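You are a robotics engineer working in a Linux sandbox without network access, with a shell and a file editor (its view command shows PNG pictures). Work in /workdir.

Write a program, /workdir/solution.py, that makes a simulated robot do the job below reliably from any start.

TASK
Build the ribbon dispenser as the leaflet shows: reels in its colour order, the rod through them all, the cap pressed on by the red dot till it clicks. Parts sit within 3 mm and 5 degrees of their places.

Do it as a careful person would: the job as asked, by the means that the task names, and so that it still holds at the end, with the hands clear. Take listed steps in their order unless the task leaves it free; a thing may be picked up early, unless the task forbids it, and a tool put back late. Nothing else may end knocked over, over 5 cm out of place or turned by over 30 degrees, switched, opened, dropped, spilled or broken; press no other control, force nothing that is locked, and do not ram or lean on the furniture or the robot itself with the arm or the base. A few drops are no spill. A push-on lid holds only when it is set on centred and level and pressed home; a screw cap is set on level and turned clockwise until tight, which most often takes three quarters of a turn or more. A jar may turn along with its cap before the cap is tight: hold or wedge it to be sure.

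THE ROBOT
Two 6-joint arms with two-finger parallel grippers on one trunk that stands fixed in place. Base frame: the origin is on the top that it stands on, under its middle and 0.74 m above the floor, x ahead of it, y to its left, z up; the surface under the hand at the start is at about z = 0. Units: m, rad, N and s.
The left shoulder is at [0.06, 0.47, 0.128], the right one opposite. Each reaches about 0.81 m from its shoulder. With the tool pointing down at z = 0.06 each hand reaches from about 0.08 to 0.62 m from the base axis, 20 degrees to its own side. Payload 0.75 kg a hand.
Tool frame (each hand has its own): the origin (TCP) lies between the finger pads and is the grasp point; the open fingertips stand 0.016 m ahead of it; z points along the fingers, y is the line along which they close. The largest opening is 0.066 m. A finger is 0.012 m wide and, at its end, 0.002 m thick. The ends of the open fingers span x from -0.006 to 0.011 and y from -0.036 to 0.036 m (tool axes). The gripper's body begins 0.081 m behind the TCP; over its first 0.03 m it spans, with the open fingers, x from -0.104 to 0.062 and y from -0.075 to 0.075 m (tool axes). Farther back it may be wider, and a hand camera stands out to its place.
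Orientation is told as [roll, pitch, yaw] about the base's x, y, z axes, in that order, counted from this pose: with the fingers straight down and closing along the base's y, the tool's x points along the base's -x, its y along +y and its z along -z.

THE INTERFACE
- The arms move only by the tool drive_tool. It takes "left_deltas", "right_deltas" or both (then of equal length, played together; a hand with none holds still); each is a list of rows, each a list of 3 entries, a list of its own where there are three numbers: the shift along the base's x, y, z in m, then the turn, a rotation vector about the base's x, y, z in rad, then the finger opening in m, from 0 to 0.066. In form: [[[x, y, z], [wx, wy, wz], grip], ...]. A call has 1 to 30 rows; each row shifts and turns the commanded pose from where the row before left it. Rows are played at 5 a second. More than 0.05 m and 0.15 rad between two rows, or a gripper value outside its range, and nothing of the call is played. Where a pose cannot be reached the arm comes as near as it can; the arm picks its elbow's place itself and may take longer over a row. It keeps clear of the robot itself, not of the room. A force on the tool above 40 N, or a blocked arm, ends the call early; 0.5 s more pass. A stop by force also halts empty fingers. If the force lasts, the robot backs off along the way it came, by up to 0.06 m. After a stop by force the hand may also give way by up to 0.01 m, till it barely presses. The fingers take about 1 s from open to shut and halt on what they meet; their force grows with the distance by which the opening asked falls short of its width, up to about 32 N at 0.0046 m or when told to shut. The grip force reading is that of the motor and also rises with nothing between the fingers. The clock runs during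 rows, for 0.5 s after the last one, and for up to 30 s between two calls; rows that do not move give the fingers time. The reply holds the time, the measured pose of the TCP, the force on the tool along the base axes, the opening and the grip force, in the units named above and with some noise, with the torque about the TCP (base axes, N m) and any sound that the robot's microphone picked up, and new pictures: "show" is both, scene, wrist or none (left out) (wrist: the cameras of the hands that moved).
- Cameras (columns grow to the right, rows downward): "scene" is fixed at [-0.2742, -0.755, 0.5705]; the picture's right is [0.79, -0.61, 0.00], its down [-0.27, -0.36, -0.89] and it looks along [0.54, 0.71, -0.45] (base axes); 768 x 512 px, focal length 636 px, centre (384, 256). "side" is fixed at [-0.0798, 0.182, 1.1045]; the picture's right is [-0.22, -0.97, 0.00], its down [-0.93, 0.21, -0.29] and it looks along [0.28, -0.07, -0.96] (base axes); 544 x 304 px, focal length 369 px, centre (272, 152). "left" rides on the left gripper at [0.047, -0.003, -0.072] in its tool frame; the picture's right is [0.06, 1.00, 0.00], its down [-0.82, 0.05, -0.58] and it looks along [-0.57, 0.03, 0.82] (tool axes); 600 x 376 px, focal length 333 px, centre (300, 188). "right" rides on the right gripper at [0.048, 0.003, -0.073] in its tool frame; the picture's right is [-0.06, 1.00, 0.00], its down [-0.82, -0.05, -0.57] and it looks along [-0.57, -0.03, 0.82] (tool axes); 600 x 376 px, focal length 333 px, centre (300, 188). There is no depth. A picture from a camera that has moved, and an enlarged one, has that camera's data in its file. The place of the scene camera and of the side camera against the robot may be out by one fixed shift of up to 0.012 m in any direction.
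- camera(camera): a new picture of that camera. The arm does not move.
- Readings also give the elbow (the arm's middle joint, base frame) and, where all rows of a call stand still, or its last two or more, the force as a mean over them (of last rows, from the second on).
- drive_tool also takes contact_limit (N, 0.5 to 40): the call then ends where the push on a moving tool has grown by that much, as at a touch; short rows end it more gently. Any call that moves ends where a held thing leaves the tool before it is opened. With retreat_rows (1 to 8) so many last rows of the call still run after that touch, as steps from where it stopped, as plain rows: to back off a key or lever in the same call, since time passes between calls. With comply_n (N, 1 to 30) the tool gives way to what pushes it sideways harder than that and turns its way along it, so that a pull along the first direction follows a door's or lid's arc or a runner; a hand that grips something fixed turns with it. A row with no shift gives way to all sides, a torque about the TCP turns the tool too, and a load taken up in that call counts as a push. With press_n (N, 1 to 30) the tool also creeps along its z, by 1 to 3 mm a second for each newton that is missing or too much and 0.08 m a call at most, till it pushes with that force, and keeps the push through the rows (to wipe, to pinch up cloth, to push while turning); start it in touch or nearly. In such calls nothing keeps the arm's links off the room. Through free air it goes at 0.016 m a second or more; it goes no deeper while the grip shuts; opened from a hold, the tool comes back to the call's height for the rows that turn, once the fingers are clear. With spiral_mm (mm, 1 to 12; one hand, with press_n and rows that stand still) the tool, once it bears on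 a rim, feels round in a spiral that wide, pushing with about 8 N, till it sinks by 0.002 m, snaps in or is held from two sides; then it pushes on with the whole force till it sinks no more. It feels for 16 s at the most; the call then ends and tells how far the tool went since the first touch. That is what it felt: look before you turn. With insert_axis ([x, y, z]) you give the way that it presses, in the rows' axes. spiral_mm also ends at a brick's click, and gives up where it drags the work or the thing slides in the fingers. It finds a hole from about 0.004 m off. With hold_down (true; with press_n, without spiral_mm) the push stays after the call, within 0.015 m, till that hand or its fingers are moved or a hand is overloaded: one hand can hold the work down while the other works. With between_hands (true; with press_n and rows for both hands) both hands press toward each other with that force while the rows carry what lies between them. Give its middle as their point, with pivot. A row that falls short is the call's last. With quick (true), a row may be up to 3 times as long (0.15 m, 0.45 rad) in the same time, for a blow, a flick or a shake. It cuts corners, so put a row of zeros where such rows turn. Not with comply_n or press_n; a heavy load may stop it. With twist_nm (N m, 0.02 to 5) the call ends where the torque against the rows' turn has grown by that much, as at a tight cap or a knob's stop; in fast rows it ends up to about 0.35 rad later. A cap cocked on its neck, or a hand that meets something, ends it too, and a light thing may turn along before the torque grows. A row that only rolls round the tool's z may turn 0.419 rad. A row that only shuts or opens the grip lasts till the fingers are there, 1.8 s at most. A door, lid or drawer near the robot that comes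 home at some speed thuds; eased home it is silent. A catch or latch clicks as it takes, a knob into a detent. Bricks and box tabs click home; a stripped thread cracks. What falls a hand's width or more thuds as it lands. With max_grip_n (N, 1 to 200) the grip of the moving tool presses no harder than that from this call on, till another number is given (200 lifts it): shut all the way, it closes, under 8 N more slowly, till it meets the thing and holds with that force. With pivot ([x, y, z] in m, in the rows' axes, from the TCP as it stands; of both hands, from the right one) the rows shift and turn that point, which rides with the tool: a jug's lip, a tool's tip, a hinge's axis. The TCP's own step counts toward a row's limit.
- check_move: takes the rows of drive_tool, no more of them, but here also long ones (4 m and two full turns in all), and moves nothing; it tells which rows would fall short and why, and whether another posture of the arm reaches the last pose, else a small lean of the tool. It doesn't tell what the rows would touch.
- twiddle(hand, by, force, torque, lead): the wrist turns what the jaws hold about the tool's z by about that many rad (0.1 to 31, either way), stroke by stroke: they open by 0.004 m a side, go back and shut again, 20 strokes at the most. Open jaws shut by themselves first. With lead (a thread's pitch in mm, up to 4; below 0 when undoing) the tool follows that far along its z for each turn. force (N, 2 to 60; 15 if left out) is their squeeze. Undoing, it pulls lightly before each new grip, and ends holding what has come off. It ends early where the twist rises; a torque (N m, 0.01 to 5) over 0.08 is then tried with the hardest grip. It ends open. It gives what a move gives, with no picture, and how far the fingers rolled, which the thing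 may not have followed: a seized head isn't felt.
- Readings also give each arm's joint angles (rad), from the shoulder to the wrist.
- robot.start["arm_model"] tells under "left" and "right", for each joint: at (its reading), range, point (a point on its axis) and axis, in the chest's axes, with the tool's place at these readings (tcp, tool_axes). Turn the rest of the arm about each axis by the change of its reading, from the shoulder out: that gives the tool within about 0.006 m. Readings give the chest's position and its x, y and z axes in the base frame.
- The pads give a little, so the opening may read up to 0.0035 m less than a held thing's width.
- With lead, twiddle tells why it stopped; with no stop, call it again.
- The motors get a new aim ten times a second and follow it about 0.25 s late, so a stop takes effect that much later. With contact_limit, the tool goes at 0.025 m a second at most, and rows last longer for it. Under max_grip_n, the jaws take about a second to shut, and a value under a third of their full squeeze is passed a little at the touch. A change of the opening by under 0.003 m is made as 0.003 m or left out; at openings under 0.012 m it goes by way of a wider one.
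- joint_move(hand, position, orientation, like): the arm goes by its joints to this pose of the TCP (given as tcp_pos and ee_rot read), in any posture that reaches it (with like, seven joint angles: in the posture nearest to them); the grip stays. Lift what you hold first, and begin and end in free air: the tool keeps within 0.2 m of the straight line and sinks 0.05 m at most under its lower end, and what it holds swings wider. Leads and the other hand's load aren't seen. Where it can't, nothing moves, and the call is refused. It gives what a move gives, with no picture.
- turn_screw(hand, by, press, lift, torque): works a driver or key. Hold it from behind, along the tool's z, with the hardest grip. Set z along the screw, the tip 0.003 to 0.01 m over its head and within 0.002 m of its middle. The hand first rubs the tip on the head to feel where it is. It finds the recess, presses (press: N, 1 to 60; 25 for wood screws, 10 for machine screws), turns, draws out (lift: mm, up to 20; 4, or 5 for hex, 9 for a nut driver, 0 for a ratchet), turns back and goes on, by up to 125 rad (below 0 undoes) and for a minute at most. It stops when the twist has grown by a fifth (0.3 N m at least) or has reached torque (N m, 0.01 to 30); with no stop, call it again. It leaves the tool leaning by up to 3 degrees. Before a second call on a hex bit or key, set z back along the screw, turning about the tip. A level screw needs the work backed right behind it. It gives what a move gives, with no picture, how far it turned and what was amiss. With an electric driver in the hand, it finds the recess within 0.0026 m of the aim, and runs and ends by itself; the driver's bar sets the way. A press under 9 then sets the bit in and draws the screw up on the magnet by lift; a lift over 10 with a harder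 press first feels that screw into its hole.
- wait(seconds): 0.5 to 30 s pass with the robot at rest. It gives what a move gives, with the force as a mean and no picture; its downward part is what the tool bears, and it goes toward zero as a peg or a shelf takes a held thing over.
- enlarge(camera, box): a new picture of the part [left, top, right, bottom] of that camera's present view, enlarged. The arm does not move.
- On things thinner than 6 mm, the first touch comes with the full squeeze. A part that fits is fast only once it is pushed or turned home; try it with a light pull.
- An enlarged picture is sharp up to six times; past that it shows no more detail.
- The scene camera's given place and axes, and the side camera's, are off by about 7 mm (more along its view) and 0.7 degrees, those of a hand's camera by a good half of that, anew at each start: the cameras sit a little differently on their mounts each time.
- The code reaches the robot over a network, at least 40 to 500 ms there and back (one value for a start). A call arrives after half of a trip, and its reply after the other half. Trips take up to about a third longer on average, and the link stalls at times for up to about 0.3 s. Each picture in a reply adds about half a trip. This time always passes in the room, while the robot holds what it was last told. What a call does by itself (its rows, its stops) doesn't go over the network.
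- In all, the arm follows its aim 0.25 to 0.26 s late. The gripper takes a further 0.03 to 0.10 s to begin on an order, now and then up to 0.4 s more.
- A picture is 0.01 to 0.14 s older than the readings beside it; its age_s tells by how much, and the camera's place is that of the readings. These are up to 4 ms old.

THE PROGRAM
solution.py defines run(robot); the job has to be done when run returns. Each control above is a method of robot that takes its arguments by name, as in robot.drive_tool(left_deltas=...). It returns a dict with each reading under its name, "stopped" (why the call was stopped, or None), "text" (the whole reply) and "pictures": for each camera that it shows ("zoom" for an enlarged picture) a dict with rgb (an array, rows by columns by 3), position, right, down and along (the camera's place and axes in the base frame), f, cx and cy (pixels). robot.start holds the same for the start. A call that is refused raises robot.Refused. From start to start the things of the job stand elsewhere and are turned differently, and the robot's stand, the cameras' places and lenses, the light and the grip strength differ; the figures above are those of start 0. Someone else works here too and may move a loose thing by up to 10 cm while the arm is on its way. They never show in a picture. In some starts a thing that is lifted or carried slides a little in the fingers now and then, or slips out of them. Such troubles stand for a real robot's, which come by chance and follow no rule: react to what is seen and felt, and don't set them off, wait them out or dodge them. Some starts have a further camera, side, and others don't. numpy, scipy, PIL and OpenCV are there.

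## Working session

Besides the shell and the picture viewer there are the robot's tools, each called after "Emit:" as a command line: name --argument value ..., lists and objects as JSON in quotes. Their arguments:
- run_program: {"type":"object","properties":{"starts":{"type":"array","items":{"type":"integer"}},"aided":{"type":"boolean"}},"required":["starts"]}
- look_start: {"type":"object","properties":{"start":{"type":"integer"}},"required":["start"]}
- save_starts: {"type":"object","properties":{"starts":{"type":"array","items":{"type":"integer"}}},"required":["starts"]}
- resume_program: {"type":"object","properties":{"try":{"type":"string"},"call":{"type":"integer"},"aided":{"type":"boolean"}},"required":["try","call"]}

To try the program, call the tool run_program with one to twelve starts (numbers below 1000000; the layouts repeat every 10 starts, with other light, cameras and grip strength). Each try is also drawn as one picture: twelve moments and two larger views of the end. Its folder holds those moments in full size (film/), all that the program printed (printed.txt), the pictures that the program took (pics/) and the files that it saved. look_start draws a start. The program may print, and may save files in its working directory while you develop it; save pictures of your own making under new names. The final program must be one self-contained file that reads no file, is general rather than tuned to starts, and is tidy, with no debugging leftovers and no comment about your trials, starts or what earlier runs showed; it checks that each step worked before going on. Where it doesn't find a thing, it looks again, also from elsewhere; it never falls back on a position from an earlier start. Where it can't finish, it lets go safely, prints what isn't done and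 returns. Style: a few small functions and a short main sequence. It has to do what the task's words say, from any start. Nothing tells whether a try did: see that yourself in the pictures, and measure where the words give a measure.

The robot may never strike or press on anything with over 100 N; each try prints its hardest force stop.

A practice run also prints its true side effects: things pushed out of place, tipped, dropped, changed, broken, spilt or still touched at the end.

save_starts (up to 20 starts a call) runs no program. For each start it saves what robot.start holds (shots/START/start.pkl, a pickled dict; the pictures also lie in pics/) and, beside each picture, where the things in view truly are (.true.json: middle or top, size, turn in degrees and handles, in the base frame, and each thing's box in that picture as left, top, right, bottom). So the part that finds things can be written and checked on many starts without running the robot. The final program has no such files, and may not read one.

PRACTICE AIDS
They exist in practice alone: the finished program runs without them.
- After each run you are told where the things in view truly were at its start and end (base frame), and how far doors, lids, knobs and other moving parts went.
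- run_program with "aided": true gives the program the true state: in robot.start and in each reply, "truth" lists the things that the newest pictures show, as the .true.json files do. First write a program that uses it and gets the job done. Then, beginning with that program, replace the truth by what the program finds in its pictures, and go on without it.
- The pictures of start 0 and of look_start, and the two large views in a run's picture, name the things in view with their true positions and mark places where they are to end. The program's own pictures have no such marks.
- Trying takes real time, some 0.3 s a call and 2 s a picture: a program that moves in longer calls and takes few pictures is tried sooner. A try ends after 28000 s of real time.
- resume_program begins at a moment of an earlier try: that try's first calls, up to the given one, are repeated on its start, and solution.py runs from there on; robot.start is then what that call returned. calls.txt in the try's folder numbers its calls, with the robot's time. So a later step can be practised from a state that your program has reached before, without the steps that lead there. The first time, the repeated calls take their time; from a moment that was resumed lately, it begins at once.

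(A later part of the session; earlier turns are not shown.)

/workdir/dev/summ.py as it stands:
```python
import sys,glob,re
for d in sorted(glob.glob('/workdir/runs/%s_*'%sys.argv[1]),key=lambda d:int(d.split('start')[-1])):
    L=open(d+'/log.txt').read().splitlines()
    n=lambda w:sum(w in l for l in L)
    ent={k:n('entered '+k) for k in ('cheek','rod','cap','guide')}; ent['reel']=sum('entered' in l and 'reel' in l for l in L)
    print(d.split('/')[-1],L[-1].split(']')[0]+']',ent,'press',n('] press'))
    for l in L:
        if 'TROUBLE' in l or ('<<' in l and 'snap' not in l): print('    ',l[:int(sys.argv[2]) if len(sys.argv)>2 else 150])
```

Emit:
run_program --starts '[410,511,612,713,814,915,1016,2117,3218,4319,5425,6538]'

```text
start 410: the program ran to its end; ended at 716 s after 427 calls; force stops 0; side effects: none; picture: runs/038_start410/film.png
truly, at the start (base frame, m): dispenser base middle [0.202, 0.037, 0.018], turned -94.0 degrees; dispenser cheek middle [0.211, -0.124, 0.043], turned -104.0 degrees; dispenser cheek middle [0.196, -0.182, 0.043], turned -104.0 degrees; red satin reel middle [0.249, 0.284, 0.038], turned -61.0 degrees; yellow satin reel middle [0.19, 0.389, 0.038], turned -61.0 degrees; green satin reel middle [0.278, 0.232, 0.038], turned -61.0 degrees; blue satin reel middle [0.219, 0.336, 0.038], turned -61.0 degrees; guide bar middle [0.171, -0.279, 0.024], turned -104.0 degrees; reel rod middle [0.029, 0.167, 0.024], turned 10.0 degrees; red rod cap middle [-0.001, -0.175, 0.02], turned 123.0 degrees; leaflet middle [0.47, 0.051, 0.133], turned -88.0 degrees; reel cradle middle [0.234, 0.31, 0.008], turned -61.0 degrees; parts board middle [0.188, -0.216, 0.009], turned -104.0 degrees; rod rest middle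 [0.03, 0.163, 0.012], turned -80.0 degrees; orange overlock cone middle [0.53, 0.505, 0.051], turned -90.0 degrees; cap rest middle [-0.001, -0.175, 0.006], turned -57.0 degrees
truly, at the end (base frame, m): dispenser base middle [0.202, 0.034, 0.018], turned -94.0 degrees; dispenser cheek middle [0.206, -0.047, 0.042], turned -94.0 degrees; dispenser cheek middle [0.218, 0.113, 0.042], turned -94.0 degrees; red satin reel middle [0.216, 0.092, 0.048], turned -94.0 degrees; yellow satin reel middle [0.213, 0.052, 0.048], turned -94.0 degrees; green satin reel middle [0.21, 0.012, 0.048], turned -94.0 degrees; blue satin reel middle [0.208, -0.029, 0.048], turned -94.0 degrees; guide bar middle [0.162, 0.036, 0.027], turned -94.0 degrees; reel rod middle [0.212, 0.038, 0.048], turned -4.0 degrees; red rod cap middle [0.205, -0.066, 0.048], turned 176.0 degrees; reel cradle middle [0.233, 0.309, 0.008], turned -61.0 degrees; parts board middle [0.187, -0.218, 0.009], turned -104.0 degrees; rod rest middle [0.029, 0.163, 0.012], turned -80.0 degrees
Done.

start 511: the program ran to its end; ended at 402 s after 232 calls; force stops 0; side effects: none; picture: runs/038_start511/film.png
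truly, at the start (base frame, m): dispenser base middle [0.183, -0.087, 0.018], turned -89.0 degrees; dispenser cheek middle [0.308, -0.195, 0.043], turned -88.0 degrees; dispenser cheek middle [0.31, -0.255, 0.043], turned -88.0 degrees; red satin reel middle [0.168, 0.205, 0.038], turned -99.0 degrees; yellow satin reel middle [0.186, 0.324, 0.038], turned -99.0 degrees; green satin reel middle [0.159, 0.146, 0.038], turned -99.0 degrees; blue satin reel middle [0.177, 0.264, 0.038], turned -99.0 degrees; guide bar middle [0.313, -0.355, 0.024], turned -88.0 degrees; reel rod middle [0.022, 0.214, 0.024], turned 8.0 degrees; red rod cap middle [0.024, -0.224, 0.02], turned 115.0 degrees; parts board middle [0.311, -0.29, 0.009], turned -88.0 degrees; leaflet middle [0.417, 0.077, 0.133], turned -93.0 degrees; reel cradle middle [0.172, 0.235, 0.008], turned -99.0 degrees; orange overlock cone middle [0.53, 0.405, 0.051], turned -90.0 degrees; teal overlock cone middle [0.55, 0.48, 0.051], turned -90.0 degrees
truly, at the end (base frame, m): dispenser base middle [0.182, -0.089, 0.018], turned -89.0 degrees; dispenser cheek middle [0.193, -0.168, 0.042], turned -89.0 degrees; dispenser cheek middle [0.191, -0.008, 0.042], turned -90.0 degrees; red satin reel middle [0.167, 0.206, 0.038], turned -99.0 degrees; yellow satin reel middle [0.192, -0.068, 0.048], turned -89.0 degrees; green satin reel middle [0.193, -0.11, 0.048], turned -89.0 degrees; blue satin reel middle [0.193, -0.149, 0.048], turned -89.0 degrees; guide bar middle [0.313, -0.355, 0.024], turned -88.0 degrees; reel rod middle [0.022, 0.214, 0.024], turned 8.0 degrees; red rod cap middle [0.024, -0.224, 0.02], turned 115.0 degrees; cap rest middle [0.024, -0.224, 0.006], turned -65.0 degrees; parts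 board middle [0.311, -0.29, 0.009], turned -88.0 degrees; leaflet middle [0.417, 0.077, 0.133], turned -93.0 degrees; reel cradle middle [0.172, 0.235, 0.008], turned -99.0 degrees; rod rest middle [0.023, 0.21, 0.012], turned -82.0 degrees
Trouble with the yellow reel: the left arm does not reach far enough
Trouble with the yellow reel: the left arm does not reach far enough
Trouble with the yellow reel: the left arm does not reach far enough
Trouble with the yellow reel: the left arm does not reach far enough
Trouble with the yellow reel: the left arm does not reach far enough
Not done: yellow reel, red reel, rod, cap, guide bar

start 612: the program ran to its end; ended at 775 s after 464 calls; force stops 0; side effects: none; picture: runs/038_start612/film.png
truly, at the start (base frame, m): dispenser base middle [0.149, -0.046, 0.018], turned -107.0 degrees; dispenser cheek middle [0.223, -0.265, 0.043], turned -88.0 degrees; dispenser cheek middle [0.225, -0.325, 0.043], turned -88.0 degrees; red satin reel middle [0.32, 0.104, 0.038], turned -77.0 degrees; yellow satin reel middle [0.292, 0.221, 0.038], turned -77.0 degrees; green satin reel middle [0.333, 0.046, 0.038], turned -77.0 degrees; blue satin reel middle [0.306, 0.163, 0.038], turned -77.0 degrees; guide bar middle [0.228, -0.425, 0.024], turned -88.0 degrees; reel rod middle [0.11, 0.257, 0.024], turned -25.0 degrees; red rod cap middle [-0.008, -0.265, 0.02], turned 120.0 degrees; leaflet middle [0.491, -0.124, 0.133], turned -92.0 degrees; reel cradle middle [0.313, 0.133, 0.008], turned -77.0 degrees; orange overlock cone middle [0.53, 0.405, 0.051], turned -90.0 degrees; rod rest middle [0.109, 0.253, 0.012], turned -115.0 degrees; teal overlock cone middle [0.55, 0.48, 0.051], turned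 -90.0 degrees; parts board middle [0.226, -0.36, 0.009], turned -88.0 degrees
truly, at the end (base frame, m): dispenser base middle [0.149, -0.048, 0.018], turned -107.0 degrees; dispenser cheek middle [0.182, 0.025, 0.042], turned -107.0 degrees; dispenser cheek middle [0.135, -0.128, 0.042], turned -107.0 degrees; red satin reel middle [0.176, 0.006, 0.048], turned -107.0 degrees; yellow satin reel middle [0.164, -0.034, 0.048], turned -107.0 degrees; green satin reel middle [0.152, -0.072, 0.048], turned -107.0 degrees; blue satin reel middle [0.141, -0.11, 0.048], turned -107.0 degrees; guide bar middle [0.111, -0.037, 0.027], turned -107.0 degrees; reel rod middle [0.16, -0.046, 0.048], turned -17.0 degrees; red rod cap middle [0.13, -0.146, 0.048], turned 81.0 degrees; parts board middle [0.232, -0.359, 0.009], turned -89.0 degrees; rod rest middle [0.109, 0.253, 0.012], turned -115.0 degrees; teal overlock cone middle [0.55, 0.48, 0.051], turned -90.0 degrees; reel cradle middle [0.311, 0.133, 0.008], turned -77.0 degrees; cap rest middle [-0.008, -0.265, 0.006], turned -60.0 degrees; leaflet middle [0.491, -0.124, 0.133], turned -92.0 degrees
Trouble with the guide bar: the guide bar was gripped askew, and now lies where the hand can stand upright
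Done.

start 713: the program ran to its end; ended at 858 s after 427 calls; force stops 0; side effects: none; picture: runs/038_start713/film.png
truly, at the start (base frame, m): dispenser base middle [0.176, -0.06, 0.018], turned -63.0 degrees; dispenser cheek middle [0.262, -0.234, 0.043], turned -106.0 degrees; dispenser cheek middle [0.245, -0.292, 0.043], turned -106.0 degrees; red satin reel middle [0.162, 0.17, 0.038], turned -104.0 degrees; yellow satin reel middle [0.191, 0.287, 0.038], turned -104.0 degrees; green satin reel middle [0.147, 0.112, 0.038], turned -104.0 degrees; blue satin reel middle [0.176, 0.228, 0.038], turned -104.0 degrees; guide bar middle [0.217, -0.388, 0.024], turned -106.0 degrees; reel rod middle [0.003, 0.222, 0.024], turned -32.0 degrees; red rod cap middle [0.1, -0.238, 0.02], turned 82.0 degrees; leaflet middle [0.427, -0.042, 0.133], turned -92.0 degrees; reel cradle middle [0.169, 0.199, 0.008], turned -104.0 degrees; orange overlock cone middle [0.53, 0.405, 0.051], turned -90.0 degrees; teal overlock cone middle [0.55, 0.48, 0.051], turned -90.0 degrees; cap rest middle [0.1, -0.238, 0.006], turned -98.0 degrees; parts board middle [0.236, -0.325, 0.009], turned -106.0 degrees
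truly, at the end (base frame, m): dispenser base middle [0.178, -0.064, 0.018], turned -64.0 degrees; dispenser cheek middle [0.151, 0.012, 0.042], turned -64.0 degrees; dispenser cheek middle [0.223, -0.13, 0.042], turned -64.0 degrees; red satin reel middle [0.161, -0.007, 0.048], turned -64.0 degrees; yellow satin reel middle [0.179, -0.042, 0.048], turned -64.0 degrees; green satin reel middle [0.197, -0.078, 0.048], turned -64.0 degrees; blue satin reel middle [0.214, -0.113, 0.048], turned -64.0 degrees; guide bar middle [0.143, -0.081, 0.027], turned -64.0 degrees; reel rod middle [0.185, -0.054, 0.048], turned 27.0 degrees; red rod cap middle [0.232, -0.148, 0.048], turned 28.0 degrees; parts board middle [0.236, -0.325, 0.009], turned -106.0 degrees; reel cradle middle [0.167, 0.2, 0.008], turned -104.0 degrees; orange overlock cone middle [0.53, 0.405, 0.051], turned -90.0 degrees; cap rest middle [0.098, -0.238, 0.006], turned -97.0 degrees; rod rest middle [0.001, 0.218, 0.012], turned -122.0 degrees
Done.

start 814: the program ran to its end; ended at 705 s after 422 calls; force stops 0; side effects: none; picture: runs/038_start814/film.png
truly, at the start (base frame, m): dispenser base middle [0.173, -0.049, 0.018], turned -73.0 degrees; dispenser cheek middle [0.267, -0.218, 0.043], turned -98.0 degrees; dispenser cheek middle [0.258, -0.277, 0.043], turned -98.0 degrees; red satin reel middle [0.178, 0.183, 0.038], turned -75.0 degrees; yellow satin reel middle [0.147, 0.299, 0.038], turned -75.0 degrees; green satin reel middle [0.193, 0.125, 0.038], turned -75.0 degrees; blue satin reel middle [0.162, 0.241, 0.038], turned -75.0 degrees; guide bar middle [0.244, -0.376, 0.024], turned -98.0 degrees; reel rod middle [0.028, 0.206, 0.024], turned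 24.0 degrees; red rod cap middle [0.075, -0.286, 0.02], turned 73.0 degrees; leaflet middle [0.467, -0.025, 0.133], turned -81.0 degrees; parts board middle [0.253, -0.312, 0.009], turned -98.0 degrees; orange overlock cone middle [0.53, 0.455, 0.051], turned -90.0 degrees; reel cradle middle [0.17, 0.212, 0.008], turned -75.0 degrees; teal overlock cone middle [0.55, 0.53, 0.051], turned -90.0 degrees; cap rest middle [0.075, -0.286, 0.006], turned -107.0 degrees
truly, at the end (base frame, m): dispenser base middle [0.173, -0.051, 0.018], turned -74.0 degrees; dispenser cheek middle [0.205, -0.126, 0.042], turned -74.0 degrees; dispenser cheek middle [0.161, 0.029, 0.042], turned -74.0 degrees; red satin reel middle [0.167, 0.008, 0.048], turned -74.0 degrees; yellow satin reel middle [0.178, -0.031, 0.048], turned -74.0 degrees; green satin reel middle [0.189, -0.069, 0.048], turned -74.0 degrees; blue satin reel middle [0.2, -0.108, 0.048], turned -74.0 degrees; guide bar middle [0.136, -0.062, 0.027], turned -74.0 degrees; reel rod middle [0.182, -0.043, 0.048], turned 16.0 degrees; red rod cap middle [0.21, -0.143, 0.048], turned -164.0 degrees; parts board middle [0.253, -0.311, 0.009], turned -98.0 degrees; cap rest middle [0.076, -0.286, 0.006], turned -107.0 degrees; orange overlock cone middle [0.53, 0.455, 0.051], turned -90.0 degrees; reel cradle middle [0.168, 0.212, 0.008], turned -76.0 degrees; teal overlock cone middle [0.55, 0.53, 0.051], turned -90.0 degrees; rod rest middle [0.03, 0.202, 0.012], turned -66.0 degrees
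Done.

start 915: the program ran to its end; ended at 1026 s after 383 calls; force stops 0; side effects: none; picture: runs/038_start915/film.png
truly, at the start (base frame, m): dispenser base middle [0.202, -0.045, 0.018], turned -58.0 degrees; dispenser cheek middle [0.326, -0.224, 0.043], turned -118.0 degrees; dispenser cheek middle [0.298, -0.277, 0.043], turned -118.0 degrees; red satin reel middle [0.223, 0.182, 0.038], turned -76.0 degrees; yellow satin reel middle [0.193, 0.298, 0.038], turned -76.0 degrees; green satin reel middle [0.238, 0.124, 0.038], turned -76.0 degrees; blue satin reel middle [0.208, 0.24, 0.038], turned -76.0 degrees; guide bar middle [0.251, -0.365, 0.024], turned -118.0 degrees; reel rod middle [0.024, 0.224, 0.024], turned -23.0 degrees; red rod cap middle [0.016, -0.286, 0.02], turned 94.0 degrees; parts board middle [0.282, -0.307, 0.009], turned -118.0 degrees; orange overlock cone middle [0.53, 0.405, 0.051], turned -90.0 degrees; reel cradle middle [0.215, 0.211, 0.008], turned -76.0 degrees; teal overlock cone middle [0.55, 0.48, 0.051], turned -90.0 degrees; leaflet middle [0.463, 0.063, 0.133], turned -95.0 degrees; rod rest middle [0.023, 0.22, 0.012], turned -113.0 degrees
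truly, at the end (base frame, m): dispenser base middle [0.203, -0.047, 0.018], turned -57.0 degrees; dispenser cheek middle [0.255, -0.108, 0.042], turned -57.0 degrees; dispenser cheek middle [0.168, 0.026, 0.042], turned -57.0 degrees; red satin reel middle [0.18, 0.009, 0.048], turned -57.0 degrees; yellow satin reel middle [0.202, -0.026, 0.048], turned -57.0 degrees; green satin reel middle [0.223, -0.059, 0.048], turned -57.0 degrees; blue satin reel middle [0.245, -0.093, 0.048], turned -57.0 degrees; guide bar middle [0.17, -0.068, 0.027], turned -57.0 degrees; reel rod middle [0.208, -0.036, 0.048], turned 33.0 degrees; red rod cap middle [0.265, -0.124, 0.048], turned 33.0 degrees; parts board middle [0.281, -0.308, 0.009], turned -118.0 degrees; reel cradle middle [0.214, 0.211, 0.008], turned -76.0 degrees; orange overlock cone middle [0.53, 0.405, 0.051], turned -90.0 degrees; teal overlock cone middle [0.55, 0.48, 0.051], turned -90.0 degrees; cap rest middle [0.016, -0.286, 0.006], turned -86.0 degrees; rod rest middle [0.022, 0.22, 0.012], turned -113.0 degrees
Done.

start 1016: the program ran to its end; ended at 799 s after 448 calls; force stops 0; side effects: none; picture: runs/038_start1016/film.png
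truly, at the start (base frame, m): dispenser base middle [0.181, 0.062, 0.018], turned -87.0 degrees; dispenser cheek middle [0.186, -0.1, 0.043], turned -91.0 degrees; dispenser cheek middle [0.184, -0.16, 0.043], turned -91.0 degrees; red satin reel middle [0.189, 0.317, 0.038], turned -101.0 degrees; yellow satin reel middle [0.211, 0.435, 0.038], turned -101.0 degrees; green satin reel middle [0.177, 0.258, 0.038], turned -101.0 degrees; blue satin reel middle [0.2, 0.376, 0.038], turned -101.0 degrees; guide bar middle [0.183, -0.26, 0.024], turned -91.0 degrees; reel rod middle [0.01, 0.242, 0.024], turned 7.0 degrees; red rod cap middle [0.098, -0.172, 0.02], turned 127.0 degrees; leaflet middle [0.433, 0.012, 0.133], turned -108.0 degrees; parts board middle [0.184, -0.195, 0.009], turned -91.0 degrees; reel cradle middle [0.194, 0.347, 0.008], turned -101.0 degrees; cap rest middle [0.098, -0.172, 0.006], turned -53.0 degrees; orange overlock cone middle [0.53, 0.505, 0.051], turned -90.0 degrees; rod rest middle [0.011, 0.237, 0.012], turned -83.0 degrees
truly, at the end (base frame, m): dispenser base middle [0.181, 0.053, 0.018], turned -86.0 degrees; dispenser cheek middle [0.197, -0.026, 0.042], turned -86.0 degrees; dispenser cheek middle [0.185, 0.134, 0.042], turned -86.0 degrees; red satin reel middle [0.187, 0.112, 0.048], turned -86.0 degrees; yellow satin reel middle [0.19, 0.074, 0.048], turned -86.0 degrees; green satin reel middle [0.192, 0.032, 0.048], turned -86.0 degrees; blue satin reel middle [0.195, -0.008, 0.048], turned -86.0 degrees; guide bar middle [0.141, 0.051, 0.027], turned -86.0 degrees; reel rod middle [0.191, 0.06, 0.048], turned 4.0 degrees; red rod cap middle [0.198, -0.045, 0.048], turned -176.0 degrees; reel cradle middle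 [0.192, 0.347, 0.008], turned -101.0 degrees; orange overlock cone middle [0.53, 0.505, 0.051], turned -90.0 degrees; parts board middle [0.184, -0.195, 0.009], turned -91.0 degrees; teal overlock cone middle [0.55, 0.58, 0.051], turned -90.0 degrees; cap rest middle [0.098, -0.172, 0.006], turned -53.0 degrees; rod rest middle [0.01, 0.237, 0.012], turned -83.0 degrees
Done.

start 2117: the program ran to its end; ended at 794 s after 459 calls; force stops 0; side effects: none; picture: runs/038_start2117/film.png
truly, at the start (base frame, m): dispenser base middle [0.204, -0.039, 0.018], turned -83.0 degrees; dispenser cheek middle [0.232, -0.254, 0.043], turned -81.0 degrees; dispenser cheek middle [0.242, -0.313, 0.043], turned -81.0 degrees; red satin reel middle [0.233, 0.2, 0.038], turned -88.0 degrees; yellow satin reel middle [0.228, 0.32, 0.038], turned -88.0 degrees; green satin reel middle [0.235, 0.14, 0.038], turned -88.0 degrees; blue satin reel middle [0.23, 0.26, 0.038], turned -88.0 degrees; guide bar middle [0.258, -0.412, 0.024], turned -81.0 degrees; reel rod middle [0.085, 0.223, 0.024], turned -1.0 degrees; red rod cap middle [0.144, -0.329, 0.02], turned 101.0 degrees; leaflet middle [0.447, 0.036, 0.133], turned -97.0 degrees; reel cradle middle [0.231, 0.23, 0.008], turned -88.0 degrees; rod rest middle [0.086, 0.218, 0.012], turned -91.0 degrees; parts board middle [0.247, -0.347, 0.009], turned -81.0 degrees; orange overlock cone middle [0.53, 0.405, 0.051], turned -90.0 degrees; cap rest middle [0.144, -0.329, 0.006], turned -79.0 degrees
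truly, at the end (base frame, m): dispenser base middle [0.203, -0.045, 0.018], turned -84.0 degrees; dispenser cheek middle [0.222, -0.123, 0.042], turned -84.0 degrees; dispenser cheek middle [0.205, 0.035, 0.042], turned -84.0 degrees; red satin reel middle [0.207, 0.017, 0.048], turned -84.0 degrees; yellow satin reel middle [0.211, -0.024, 0.048], turned -84.0 degrees; green satin reel middle [0.216, -0.065, 0.048], turned -84.0 degrees; blue satin reel middle [0.22, -0.105, 0.048], turned -84.0 degrees; guide bar middle [0.164, -0.05, 0.027], turned -84.0 degrees; reel rod middle [0.213, -0.039, 0.048], turned 6.0 degrees; red rod cap middle [0.224, -0.143, 0.048], turned -174.0 degrees; parts board middle [0.248, -0.347, 0.009], turned -81.0 degrees; cap rest middle [0.144, -0.329, 0.006], turned -79.0 degrees; reel cradle middle [0.229, 0.23, 0.008], turned -87.0 degrees; orange overlock cone middle [0.53, 0.405, 0.051], turned -90.0 degrees; rod rest middle [0.085, 0.218, 0.012], turned -91.0 degrees
Done.

start 3218: the program ran to its end; ended at 827 s after 534 calls; force stops 0; side effects: none; picture: runs/038_start3218/film.png
truly, at the start (base frame, m): dispenser base middle [0.143, 0.023, 0.018], turned -75.0 degrees; dispenser cheek middle [0.201, -0.144, 0.043], turned -95.0 degrees; dispenser cheek middle [0.195, -0.204, 0.043], turned -95.0 degrees; red satin reel middle [0.23, 0.293, 0.038], turned -90.0 degrees; yellow satin reel middle [0.231, 0.413, 0.038], turned -90.0 degrees; green satin reel middle [0.23, 0.233, 0.038], turned -90.0 degrees; blue satin reel middle [0.231, 0.353, 0.038], turned -90.0 degrees; guide bar middle [0.187, -0.304, 0.024], turned -95.0 degrees; reel rod middle [0.008, 0.249, 0.024], turned -28.0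 degrees; red rod cap middle [0.035, -0.22, 0.02], turned 71.0 degrees; reel cradle middle [0.23, 0.323, 0.008], turned -90.0 degrees; parts board middle [0.192, -0.239, 0.009], turned -95.0 degrees; leaflet middle [0.431, 0.017, 0.133], turned -102.0 degrees; orange overlock cone middle [0.53, 0.505, 0.051], turned -90.0 degrees; rod rest middle [0.007, 0.244, 0.012], turned -117.0 degrees
truly, at the end (base frame, m): dispenser base middle [0.144, -0.009, 0.018], turned -78.0 degrees; dispenser cheek middle [0.137, 0.071, 0.042], turned -78.0 degrees; dispenser cheek middle [0.17, -0.085, 0.042], turned -78.0 degrees; red satin reel middle [0.142, 0.051, 0.048], turned -78.0 degrees; yellow satin reel middle [0.15, 0.011, 0.048], turned -78.0 degrees; green satin reel middle [0.158, -0.028, 0.048], turned -79.0 degrees; blue satin reel middle [0.166, -0.067, 0.048], turned -78.0 degrees; guide bar middle [0.105, -0.017, 0.027], turned -78.0 degrees; reel rod middle [0.153, -0.002, 0.048], turned 12.0 degrees; red rod cap middle [0.175, -0.104, 0.048], turned -168.0 degrees; reel cradle middle [0.229, 0.323, 0.008], turned -90.0 degrees; parts board middle [0.192, -0.239, 0.009], turned -95.0 degrees; orange overlock cone middle [0.53, 0.505, 0.051], turned -90.0 degrees; rod rest middle [0.006, 0.245, 0.012], turned -117.0 degrees; cap rest middle [0.034, -0.22, 0.006], turned -109.0 degrees; teal overlock cone middle [0.55, 0.58, 0.051], turned -90.0 degrees
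Done.

start 4319: the program ran to its end; ended at 765 s after 392 calls; force stops 0; side effects: none; picture: runs/038_start4319/film.png
truly, at the start (base frame, m): dispenser base middle [0.206, 0.063, 0.018], turned -101.0 degrees; dispenser cheek middle [0.268, -0.128, 0.043], turned -123.0 degrees; dispenser cheek middle [0.236, -0.178, 0.043], turned -123.0 degrees; red satin reel middle [0.236, 0.311, 0.038], turned -104.0 degrees; yellow satin reel middle [0.265, 0.427, 0.038], turned -104.0 degrees; green satin reel middle [0.222, 0.252, 0.038], turned -104.0 degrees; blue satin reel middle [0.25, 0.369, 0.038], turned -104.0 degrees; guide bar middle [0.182, -0.262, 0.024], turned -123.0 degrees; reel rod middle [0.058, 0.201, 0.024], turned 23.0 degrees; red rod cap middle [0.062, -0.232, 0.02], turned 58.0 degrees; reel cradle middle [0.243, 0.34, 0.008], turned -104.0 degrees; parts board middle [0.217, -0.208, 0.009], turned -123.0 degrees; leaflet middle [0.452, 0.094, 0.133], turned -88.0 degrees; orange overlock cone middle [0.53, 0.505, 0.051], turned -90.0 degrees; rod rest middle [0.061, 0.197, 0.012], turned -67.0 degrees
truly, at the end (base frame, m): dispenser base middle [0.205, 0.058, 0.018], turned -102.0 degrees; dispenser cheek middle [0.199, -0.022, 0.042], turned -102.0 degrees; dispenser cheek middle [0.231, 0.134, 0.042], turned -102.0 degrees; red satin reel middle [0.227, 0.114, 0.048], turned -102.0 degrees; yellow satin reel middle [0.219, 0.074, 0.048], turned -102.0 degrees; green satin reel middle [0.21, 0.035, 0.048], turned -102.0 degrees; blue satin reel middle [0.202, -0.003, 0.048], turned -102.0 degrees; guide bar middle [0.166, 0.066, 0.027], turned -102.0 degrees; reel rod middle [0.216, 0.061, 0.048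], turned -12.0 degrees; red rod cap middle [0.195, -0.042, 0.048], turned 168.0 degrees; reel cradle middle [0.242, 0.34, 0.008], turned -104.0 degrees; orange overlock cone middle [0.53, 0.505, 0.051], turned -90.0 degrees; parts board middle [0.217, -0.207, 0.009], turned -123.0 degrees; cap rest middle [0.061, -0.232, 0.006], turned -122.0 degrees; teal overlock cone middle [0.55, 0.58, 0.051], turned -90.0 degrees; rod rest middle [0.061, 0.197, 0.012], turned -67.0 degrees
Done.

start 5425: the program ran to its end; ended at 699 s after 402 calls; force stops 0; side effects: none; picture: runs/038_start5425/film.png
truly, at the start (base frame, m): dispenser base middle [0.202, -0.045, 0.018], turned -58.0 degrees; dispenser cheek middle [0.326, -0.224, 0.043], turned -118.0 degrees; dispenser cheek middle [0.298, -0.277, 0.043], turned -118.0 degrees; red satin reel middle [0.223, 0.182, 0.038], turned -76.0 degrees; yellow satin reel middle [0.194, 0.298, 0.038], turned -76.0 degrees; green satin reel middle [0.238, 0.124, 0.038], turned -76.0 degrees; blue satin reel middle [0.208, 0.24, 0.038], turned -76.0 degrees; guide bar middle [0.251, -0.365, 0.024], turned -118.0 degrees; reel rod middle [0.024, 0.224, 0.024], turned -23.0 degrees; red rod cap middle [0.015, -0.286, 0.02], turned 94.0 degrees; leaflet middle [0.464, 0.063, 0.133], turned -95.0 degrees; orange overlock cone middle [0.53, 0.405, 0.051], turned -90.0 degrees; teal overlock cone middle [0.55, 0.48, 0.051], turned -90.0 degrees; reel cradle middle [0.216, 0.211, 0.008], turned -76.0 degrees; parts board middle [0.281, -0.307, 0.009], turned -118.0 degrees; rod rest middle [0.023, 0.22, 0.012], turned -113.0 degrees
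truly, at the end (base frame, m): dispenser base middle [0.202, -0.049, 0.018], turned -57.0 degrees; dispenser cheek middle [0.254, -0.11, 0.042], turned -56.0 degrees; dispenser cheek middle [0.167, 0.023, 0.042], turned -57.0 degrees; red satin reel middle [0.178, 0.006, 0.048], turned -57.0 degrees; yellow satin reel middle [0.199, -0.026, 0.048], turned -57.0 degrees; green satin reel middle [0.222, -0.061, 0.048], turned -57.0 degrees; blue satin reel middle [0.244, -0.095, 0.048], turned -57.0 degrees; guide bar middle [0.169, -0.07, 0.027], turned -57.0 degrees; reel rod middle [0.207, -0.039, 0.048], turned 33.0 degrees; red rod cap middle [0.265, -0.126, 0.048], turned 33.0 degrees; parts board middle [0.281, -0.308, 0.009], turned -118.0 degrees; reel cradle middle [0.214, 0.211, 0.008], turned -76.0 degrees; orange overlock cone middle [0.53, 0.405, 0.051], turned -90.0 degrees; teal overlock cone middle [0.55, 0.48, 0.051], turned -90.0 degrees; cap rest middle [0.015, -0.286, 0.006], turned -86.0 degrees; rod rest middle [0.022, 0.22, 0.012], turned -113.0 degrees
Trouble with the cap: a move was cut short: out of reach
Done.

start 6538: the program ran to its end; ended at 730 s after 402 calls; force stops 0; side effects: none; picture: runs/038_start6538/film.png
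truly, at the start (base frame, m): dispenser base middle [0.143, 0.023, 0.018], turned -75.0 degrees; dispenser cheek middle [0.201, -0.144, 0.043], turned -95.0 degrees; dispenser cheek middle [0.195, -0.204, 0.043], turned -95.0 degrees; red satin reel middle [0.23, 0.293, 0.038], turned -90.0 degrees; yellow satin reel middle [0.231, 0.413, 0.038], turned -90.0 degrees; green satin reel middle [0.23, 0.233, 0.038], turned -90.0 degrees; blue satin reel middle [0.231, 0.353, 0.038], turned -90.0 degrees; guide bar middle [0.187, -0.304, 0.024], turned -95.0 degrees; reel rod middle [0.008, 0.249, 0.024], turned -28.0 degrees; red rod cap middle [0.035, -0.22, 0.02], turned 71.0 degrees; orange overlock cone middle [0.53, 0.505, 0.051], turned -90.0 degrees; reel cradle middle [0.23, 0.323, 0.008], turned -90.0 degrees; teal overlock cone middle [0.55, 0.58, 0.051], turned -90.0 degrees; parts board middle [0.192, -0.239, 0.009], turned -95.0 degrees
truly, at the end (base frame, m): dispenser base middle [0.144, 0.014, 0.018], turned -78.0 degrees; dispenser cheek middle [0.172, -0.062, 0.042], turned -77.0 degrees; dispenser cheek middle [0.137, 0.095, 0.042], turned -78.0 degrees; red satin reel middle [0.141, 0.074, 0.048], turned -78.0 degrees; yellow satin reel middle [0.15, 0.035, 0.048], turned -78.0 degrees; green satin reel middle [0.159, -0.004, 0.048], turned -78.0 degrees; blue satin reel middle [0.167, -0.044, 0.048], turned -78.0 degrees; guide bar middle [0.106, 0.006, 0.027], turned -78.0 degrees; reel rod middle [0.153, 0.022, 0.048], turned 13.0 degrees; red rod cap middle [0.176, -0.08, 0.048], turned -167.0 degrees; reel cradle middle [0.228, 0.323, 0.008], turned -91.0 degrees; parts board middle [0.193, -0.239, 0.009], turned -95.0 degrees; orange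 overlock cone middle [0.53, 0.505, 0.051], turned -90.0 degrees; rod rest middle [0.006, 0.245, 0.012], turned -117.0 degrees; cap rest middle [0.034, -0.22, 0.006], turned -109.0 degrees; teal overlock cone middle [0.55, 0.58, 0.051], turned -90.0 degrees
Done.
```

```bash
cd /workdir && python3 dev/summ.py 038 200; tail -22 runs/038_start511/log.txt | cut -c1-190; grep -E "\] hold" runs/038_start511/log.txt; echo; grep -nE "STEP|slid |entered rod|TROUBLE|back up" runs/038_start3218/log.txt | cut -c1-130 | tail -32
```

```text
038_start410 [c419 t694 p65] {'cheek': 2, 'rod': 2, 'cap': 1, 'guide': 2, 'reel': 4} press 22
038_start511 [c231 t401 p49] {'cheek': 2, 'rod': 0, 'cap': 0, 'guide': 0, 'reel': 5} press 0
     [c219 t387 p49] TROUBLE yellow reel the left arm does not reach far enough
     [c222 t390 p49] TROUBLE yellow reel the left arm does not reach far enough
     [c225 t394 p49] TROUBLE yellow reel the left arm does not reach far enough
     [c228 t398 p49] TROUBLE yellow reel the left arm does not reach far enough
     [c231 t401 p49] TROUBLE yellow reel the left arm does not reach far enough
038_start612 [c457 t756 p97] {'cheek': 2, 'rod': 2, 'cap': 1, 'guide': 2, 'reel': 4} press 8
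     [c398 t672 p72] TROUBLE guide bar the guide bar was gripped askew, and now lies where the hand can stand upright
038_start713 [c421 t839 p146] {'cheek': 2, 'rod': 3, 'cap': 1, 'guide': 3, 'reel': 4} press 13
038_start814 [c415 t686 p82] {'cheek': 2, 'rod': 2, 'cap': 1, 'guide': 1, 'reel': 4} press 10
038_start915 [c378 t1007 p292] {'cheek': 2, 'rod': 2, 'cap': 1, 'guide': 1, 'reel': 4} press 20
038_start1016 [c443 t783 p192] {'cheek': 3, 'rod': 2, 'cap': 1, 'guide': 1, 'reel': 4} press 8
     [c354 t610 p159] TROUBLE snag
038_start2117 [c453 t776 p111] {'cheek': 2, 'rod': 2, 'cap': 1, 'guide': 1, 'reel': 4} press 27
038_start3218 [c529 t810 p68] {'cheek': 9, 'rod': 2, 'cap': 1, 'guide': 2, 'reel': 4} press 10
038_start4319 [c387 t747 p51] {'cheek': 3, 'rod': 2, 'cap': 1, 'guide': 1, 'reel': 4} press 11
038_start5425 [c397 t682 p63] {'cheek': 2, 'rod': 2, 'cap': 1, 'guide': 1, 'reel': 4} press 11
     [c312 t541 p50]   << drive_tool {'right hand out of reach, approached as far as the arm can': "row 5 (row 5: the arm would meet the robot's body; short by 0.009 m and 0.0 rad)"}
     [c312 t541 p50] TROUBLE cap a move was cut short: out of reach
038_start6538 [c398 t714 p75] {'cheek': 4, 'rod': 2, 'cap': 1, 'guide': 1, 'reel': 4} press 8
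[c199 t355 p49]    learn left [-0.08 -0.14  0.24 -0.   -0.3   0.05] chi 2.45
[c199 t355 p49] #76 measure yellow reel [-0. -0.  0. -0. -0.  0.] ['REEL 0.95/405 [-0. -0.  0. -0. -0.  0.]']
[c199 t355 p49] entered yellow reel [ 1.43  0.22  6.32  0.09 -0.23 -0.06] in hand [  7.07  -0.08  11.7    0.38 175.39   0.01]
[c209 t373 p49] #77 sight [ 0.1  0.2  0.   0.  -0.  -0. ] ['BASE 0.95/265 [-0.4  0.  -0.1  0.1 -0.4  0. ]', 'CHEEK 0.00/0', 'CHEEK 0.84/7', 'REEL 0.93/254', 'REEL 0.96/142']
[c209 t373 p49]    learn left [ 0.06  0.11  0.22  0.03 -0.28 -0.01] chi 2.05
[c209 t373 p49] #78 measure yellow reel [ 0.  0. -0. -0.  0. -0.] ['REEL 0.94/405 [ 0.  0. -0. -0.  0. -0.]']
[c209 t373 p49] line up yellow reel [ 0.  0. 11.] [-1.57 -1.13 -0.96 -0.24  0.26 -0.04] in hand [  7.07  -0.08  11.71   0.36 175.42   0.02]
[c215 t381 p49] #79 sight [ 0.  -0.2  0.1  0.1  0.1  0. ] ['BASE 0.95/263 [-0.2  0.2 -0.4  0.4 -0.7  0. ]', 'CHEEK 0.00/0', 'CHEEK 0.95/10', 'REEL 0.93/247', 'REEL 0.97/153']
[c215 t381 p49]    learn left [ 0.05 -0.18  0.26  0.09 -0.13  0.03] chi 0.93
[c215 t381 p49] #80 measure yellow reel [ 0. -0. -0. -0. -0.  0.] ['REEL 0.96/405 [ 0. -0. -0. -0. -0.  0.]']
[c215 t381 p49] line up yellow reel [ 0.  0. 11.] [-0.25  0.38  0.72 -0.02 -0.02  0.02] in hand [  7.06  -0.08  11.72   0.37 175.42   0.02]
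[c216 t384 p49] enter yellow reel [-0.8   0.49  0.95 -0.08  0.09 -0.06] [-3.3 17.5 -4.5]
[c217 t384 p49] #81 sight [-0.1  0.3 -0.2  0.1 -0.  -0. ] ['BASE 0.93/246 [-0.8  0.  -0.1  0.3 -0.4  0. ]', 'CHEEK 0.00/0', 'CHEEK 0.00/0', 'REEL 0.93/288', 'REEL 1.00/54']
[c217 t384 p49]    learn left [-0.07  0.19  0.01  0.15 -0.12 -0.03] chi 0.81
[c217 t384 p49] #82 measure yellow reel [-0.   0.   0.  -0.   0.1 -0. ] ['REEL 0.95/401 [-0.   0.   0.  -0.   0.1 -0. ]']
[c217 t384 p49] entered yellow reel [-0.76  0.28  1.18 -0.16  0.14 -0.02] in hand [  7.1   -0.07  11.69   0.37 175.47   0.02]
[c218 t386 p49] lower [-0.65  0.37 -0.12 -0.16  0.14 -0.02] [ 1.1 -3.3  0.7]
[c219 t387 p49] TROUBLE yellow reel the left arm does not reach far enough
[c222 t390 p49] TROUBLE yellow reel the left arm does not reach far enough
[c225 t394 p49] TROUBLE yellow reel the left arm does not reach far enough
[c228 t398 p49] TROUBLE yellow reel the left arm does not reach far enough
[c231 t401 p49] TROUBLE yellow reel the left arm does not reach far enough
[c15 t28 p5] hold (0, 0, -3) 20 0 margin 10
[c44 t76 p9] hold (0, 0, -3) 20 0 margin 10
[c82 t143 p17] hold (-3, 0, 3) 20 0 margin 10
[c118 t204 p22] hold (0, 0, 3) 20 0 margin 10
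[c168 t288 p30] hold (0, 0, 3) 20 0 margin 10

1:[c0 t0 p1] STEP 0 call 0
152:[c195 t297 p22] STEP 1 call 195
178:[c219 t337 p28] STEP 2 call 219
216:[c266 t421 p36] STEP 3 call 266
241:[c294 t465 p37] STEP 4 call 294
270:[c321 t505 p40] STEP 5 call 321
295:[c345 t542 p42] STEP 6 call 345
332:[c379 t593 p47] entered rod [-176.8    -0.44   -0.54   -0.12   -0.08   -0.02] in hand [  53.01   -0.05   -6.23   -0.2  -166.39
335:[c381 t595 p47] slid -176.8 [-175.78   -0.41    0.75   -0.01   -0.09   -0.01]
338:[c383 t598 p48] slid -163.07 [-164.43   -0.1     0.75    0.17    0.54    0.04]
341:[c385 t600 p48] slid -149.35 [-148.92    0.61   -0.22    0.28    0.31   -0.34]
344:[c387 t602 p48] slid -135.62 [-135.57    1.14    0.14    0.08    0.32   -0.37]
347:[c389 t605 p49] slid -121.89 [-122.21    0.62   -0.51    0.14    0.43   -0.36]
350:[c391 t607 p49] slid -108.17 [-108.08   -0.03    0.85    0.03    0.43   -0.04]
353:[c393 t610 p49] slid -94.44 [-95.11  -0.28  -0.39   0.04   0.54  -0.03]
356:[c395 t612 p50] slid -80.72 [-81.19   0.38   0.18   0.21   0.42  -0.06]
359:[c397 t614 p50] slid -66.99 [-66.05  -0.48   0.32  -0.06   0.32  -0.06]
360:[c399 t619 p50] STEP 7 call 399
371:[c409 t632 p51] slid -63.97 [-65.41   0.4   -0.08   0.04   0.6    0.09]
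374:[c411 t635 p52] slid -53.64 [-54.76  -0.34  -0.36  -0.02   0.49   0.  ]
377:[c413 t637 p52] slid -43.32 [-44.12   0.29  -0.29  -0.1    0.5   -0.13]
380:[c415 t639 p53] slid -33.0 [-32.53   0.44  -0.18  -0.06   0.43   0.11]
385:[c420 t645 p53] entered rod [-18.59  -0.2   -0.52   0.05   0.15  -0.08] in hand [ -14.78    0.01    4.81   -0.09 -160.08   -0.
388:[c422 t647 p54] slid -18.59 [-17.22  -0.62   0.24  -0.08  -0.31   0.06]
391:[c424 t650 p54] slid -9.54 [-10.94   0.34  -0.71  -0.05   0.15  -0.1 ]
394:[c426 t652 p55] slid -0.5 [-0.99  0.04 -0.53 -0.04  0.21  0.02]
395:[c426 t652 p55] STEP 8 call 426
431:[c472 t720 p58] STEP 9 call 472
```

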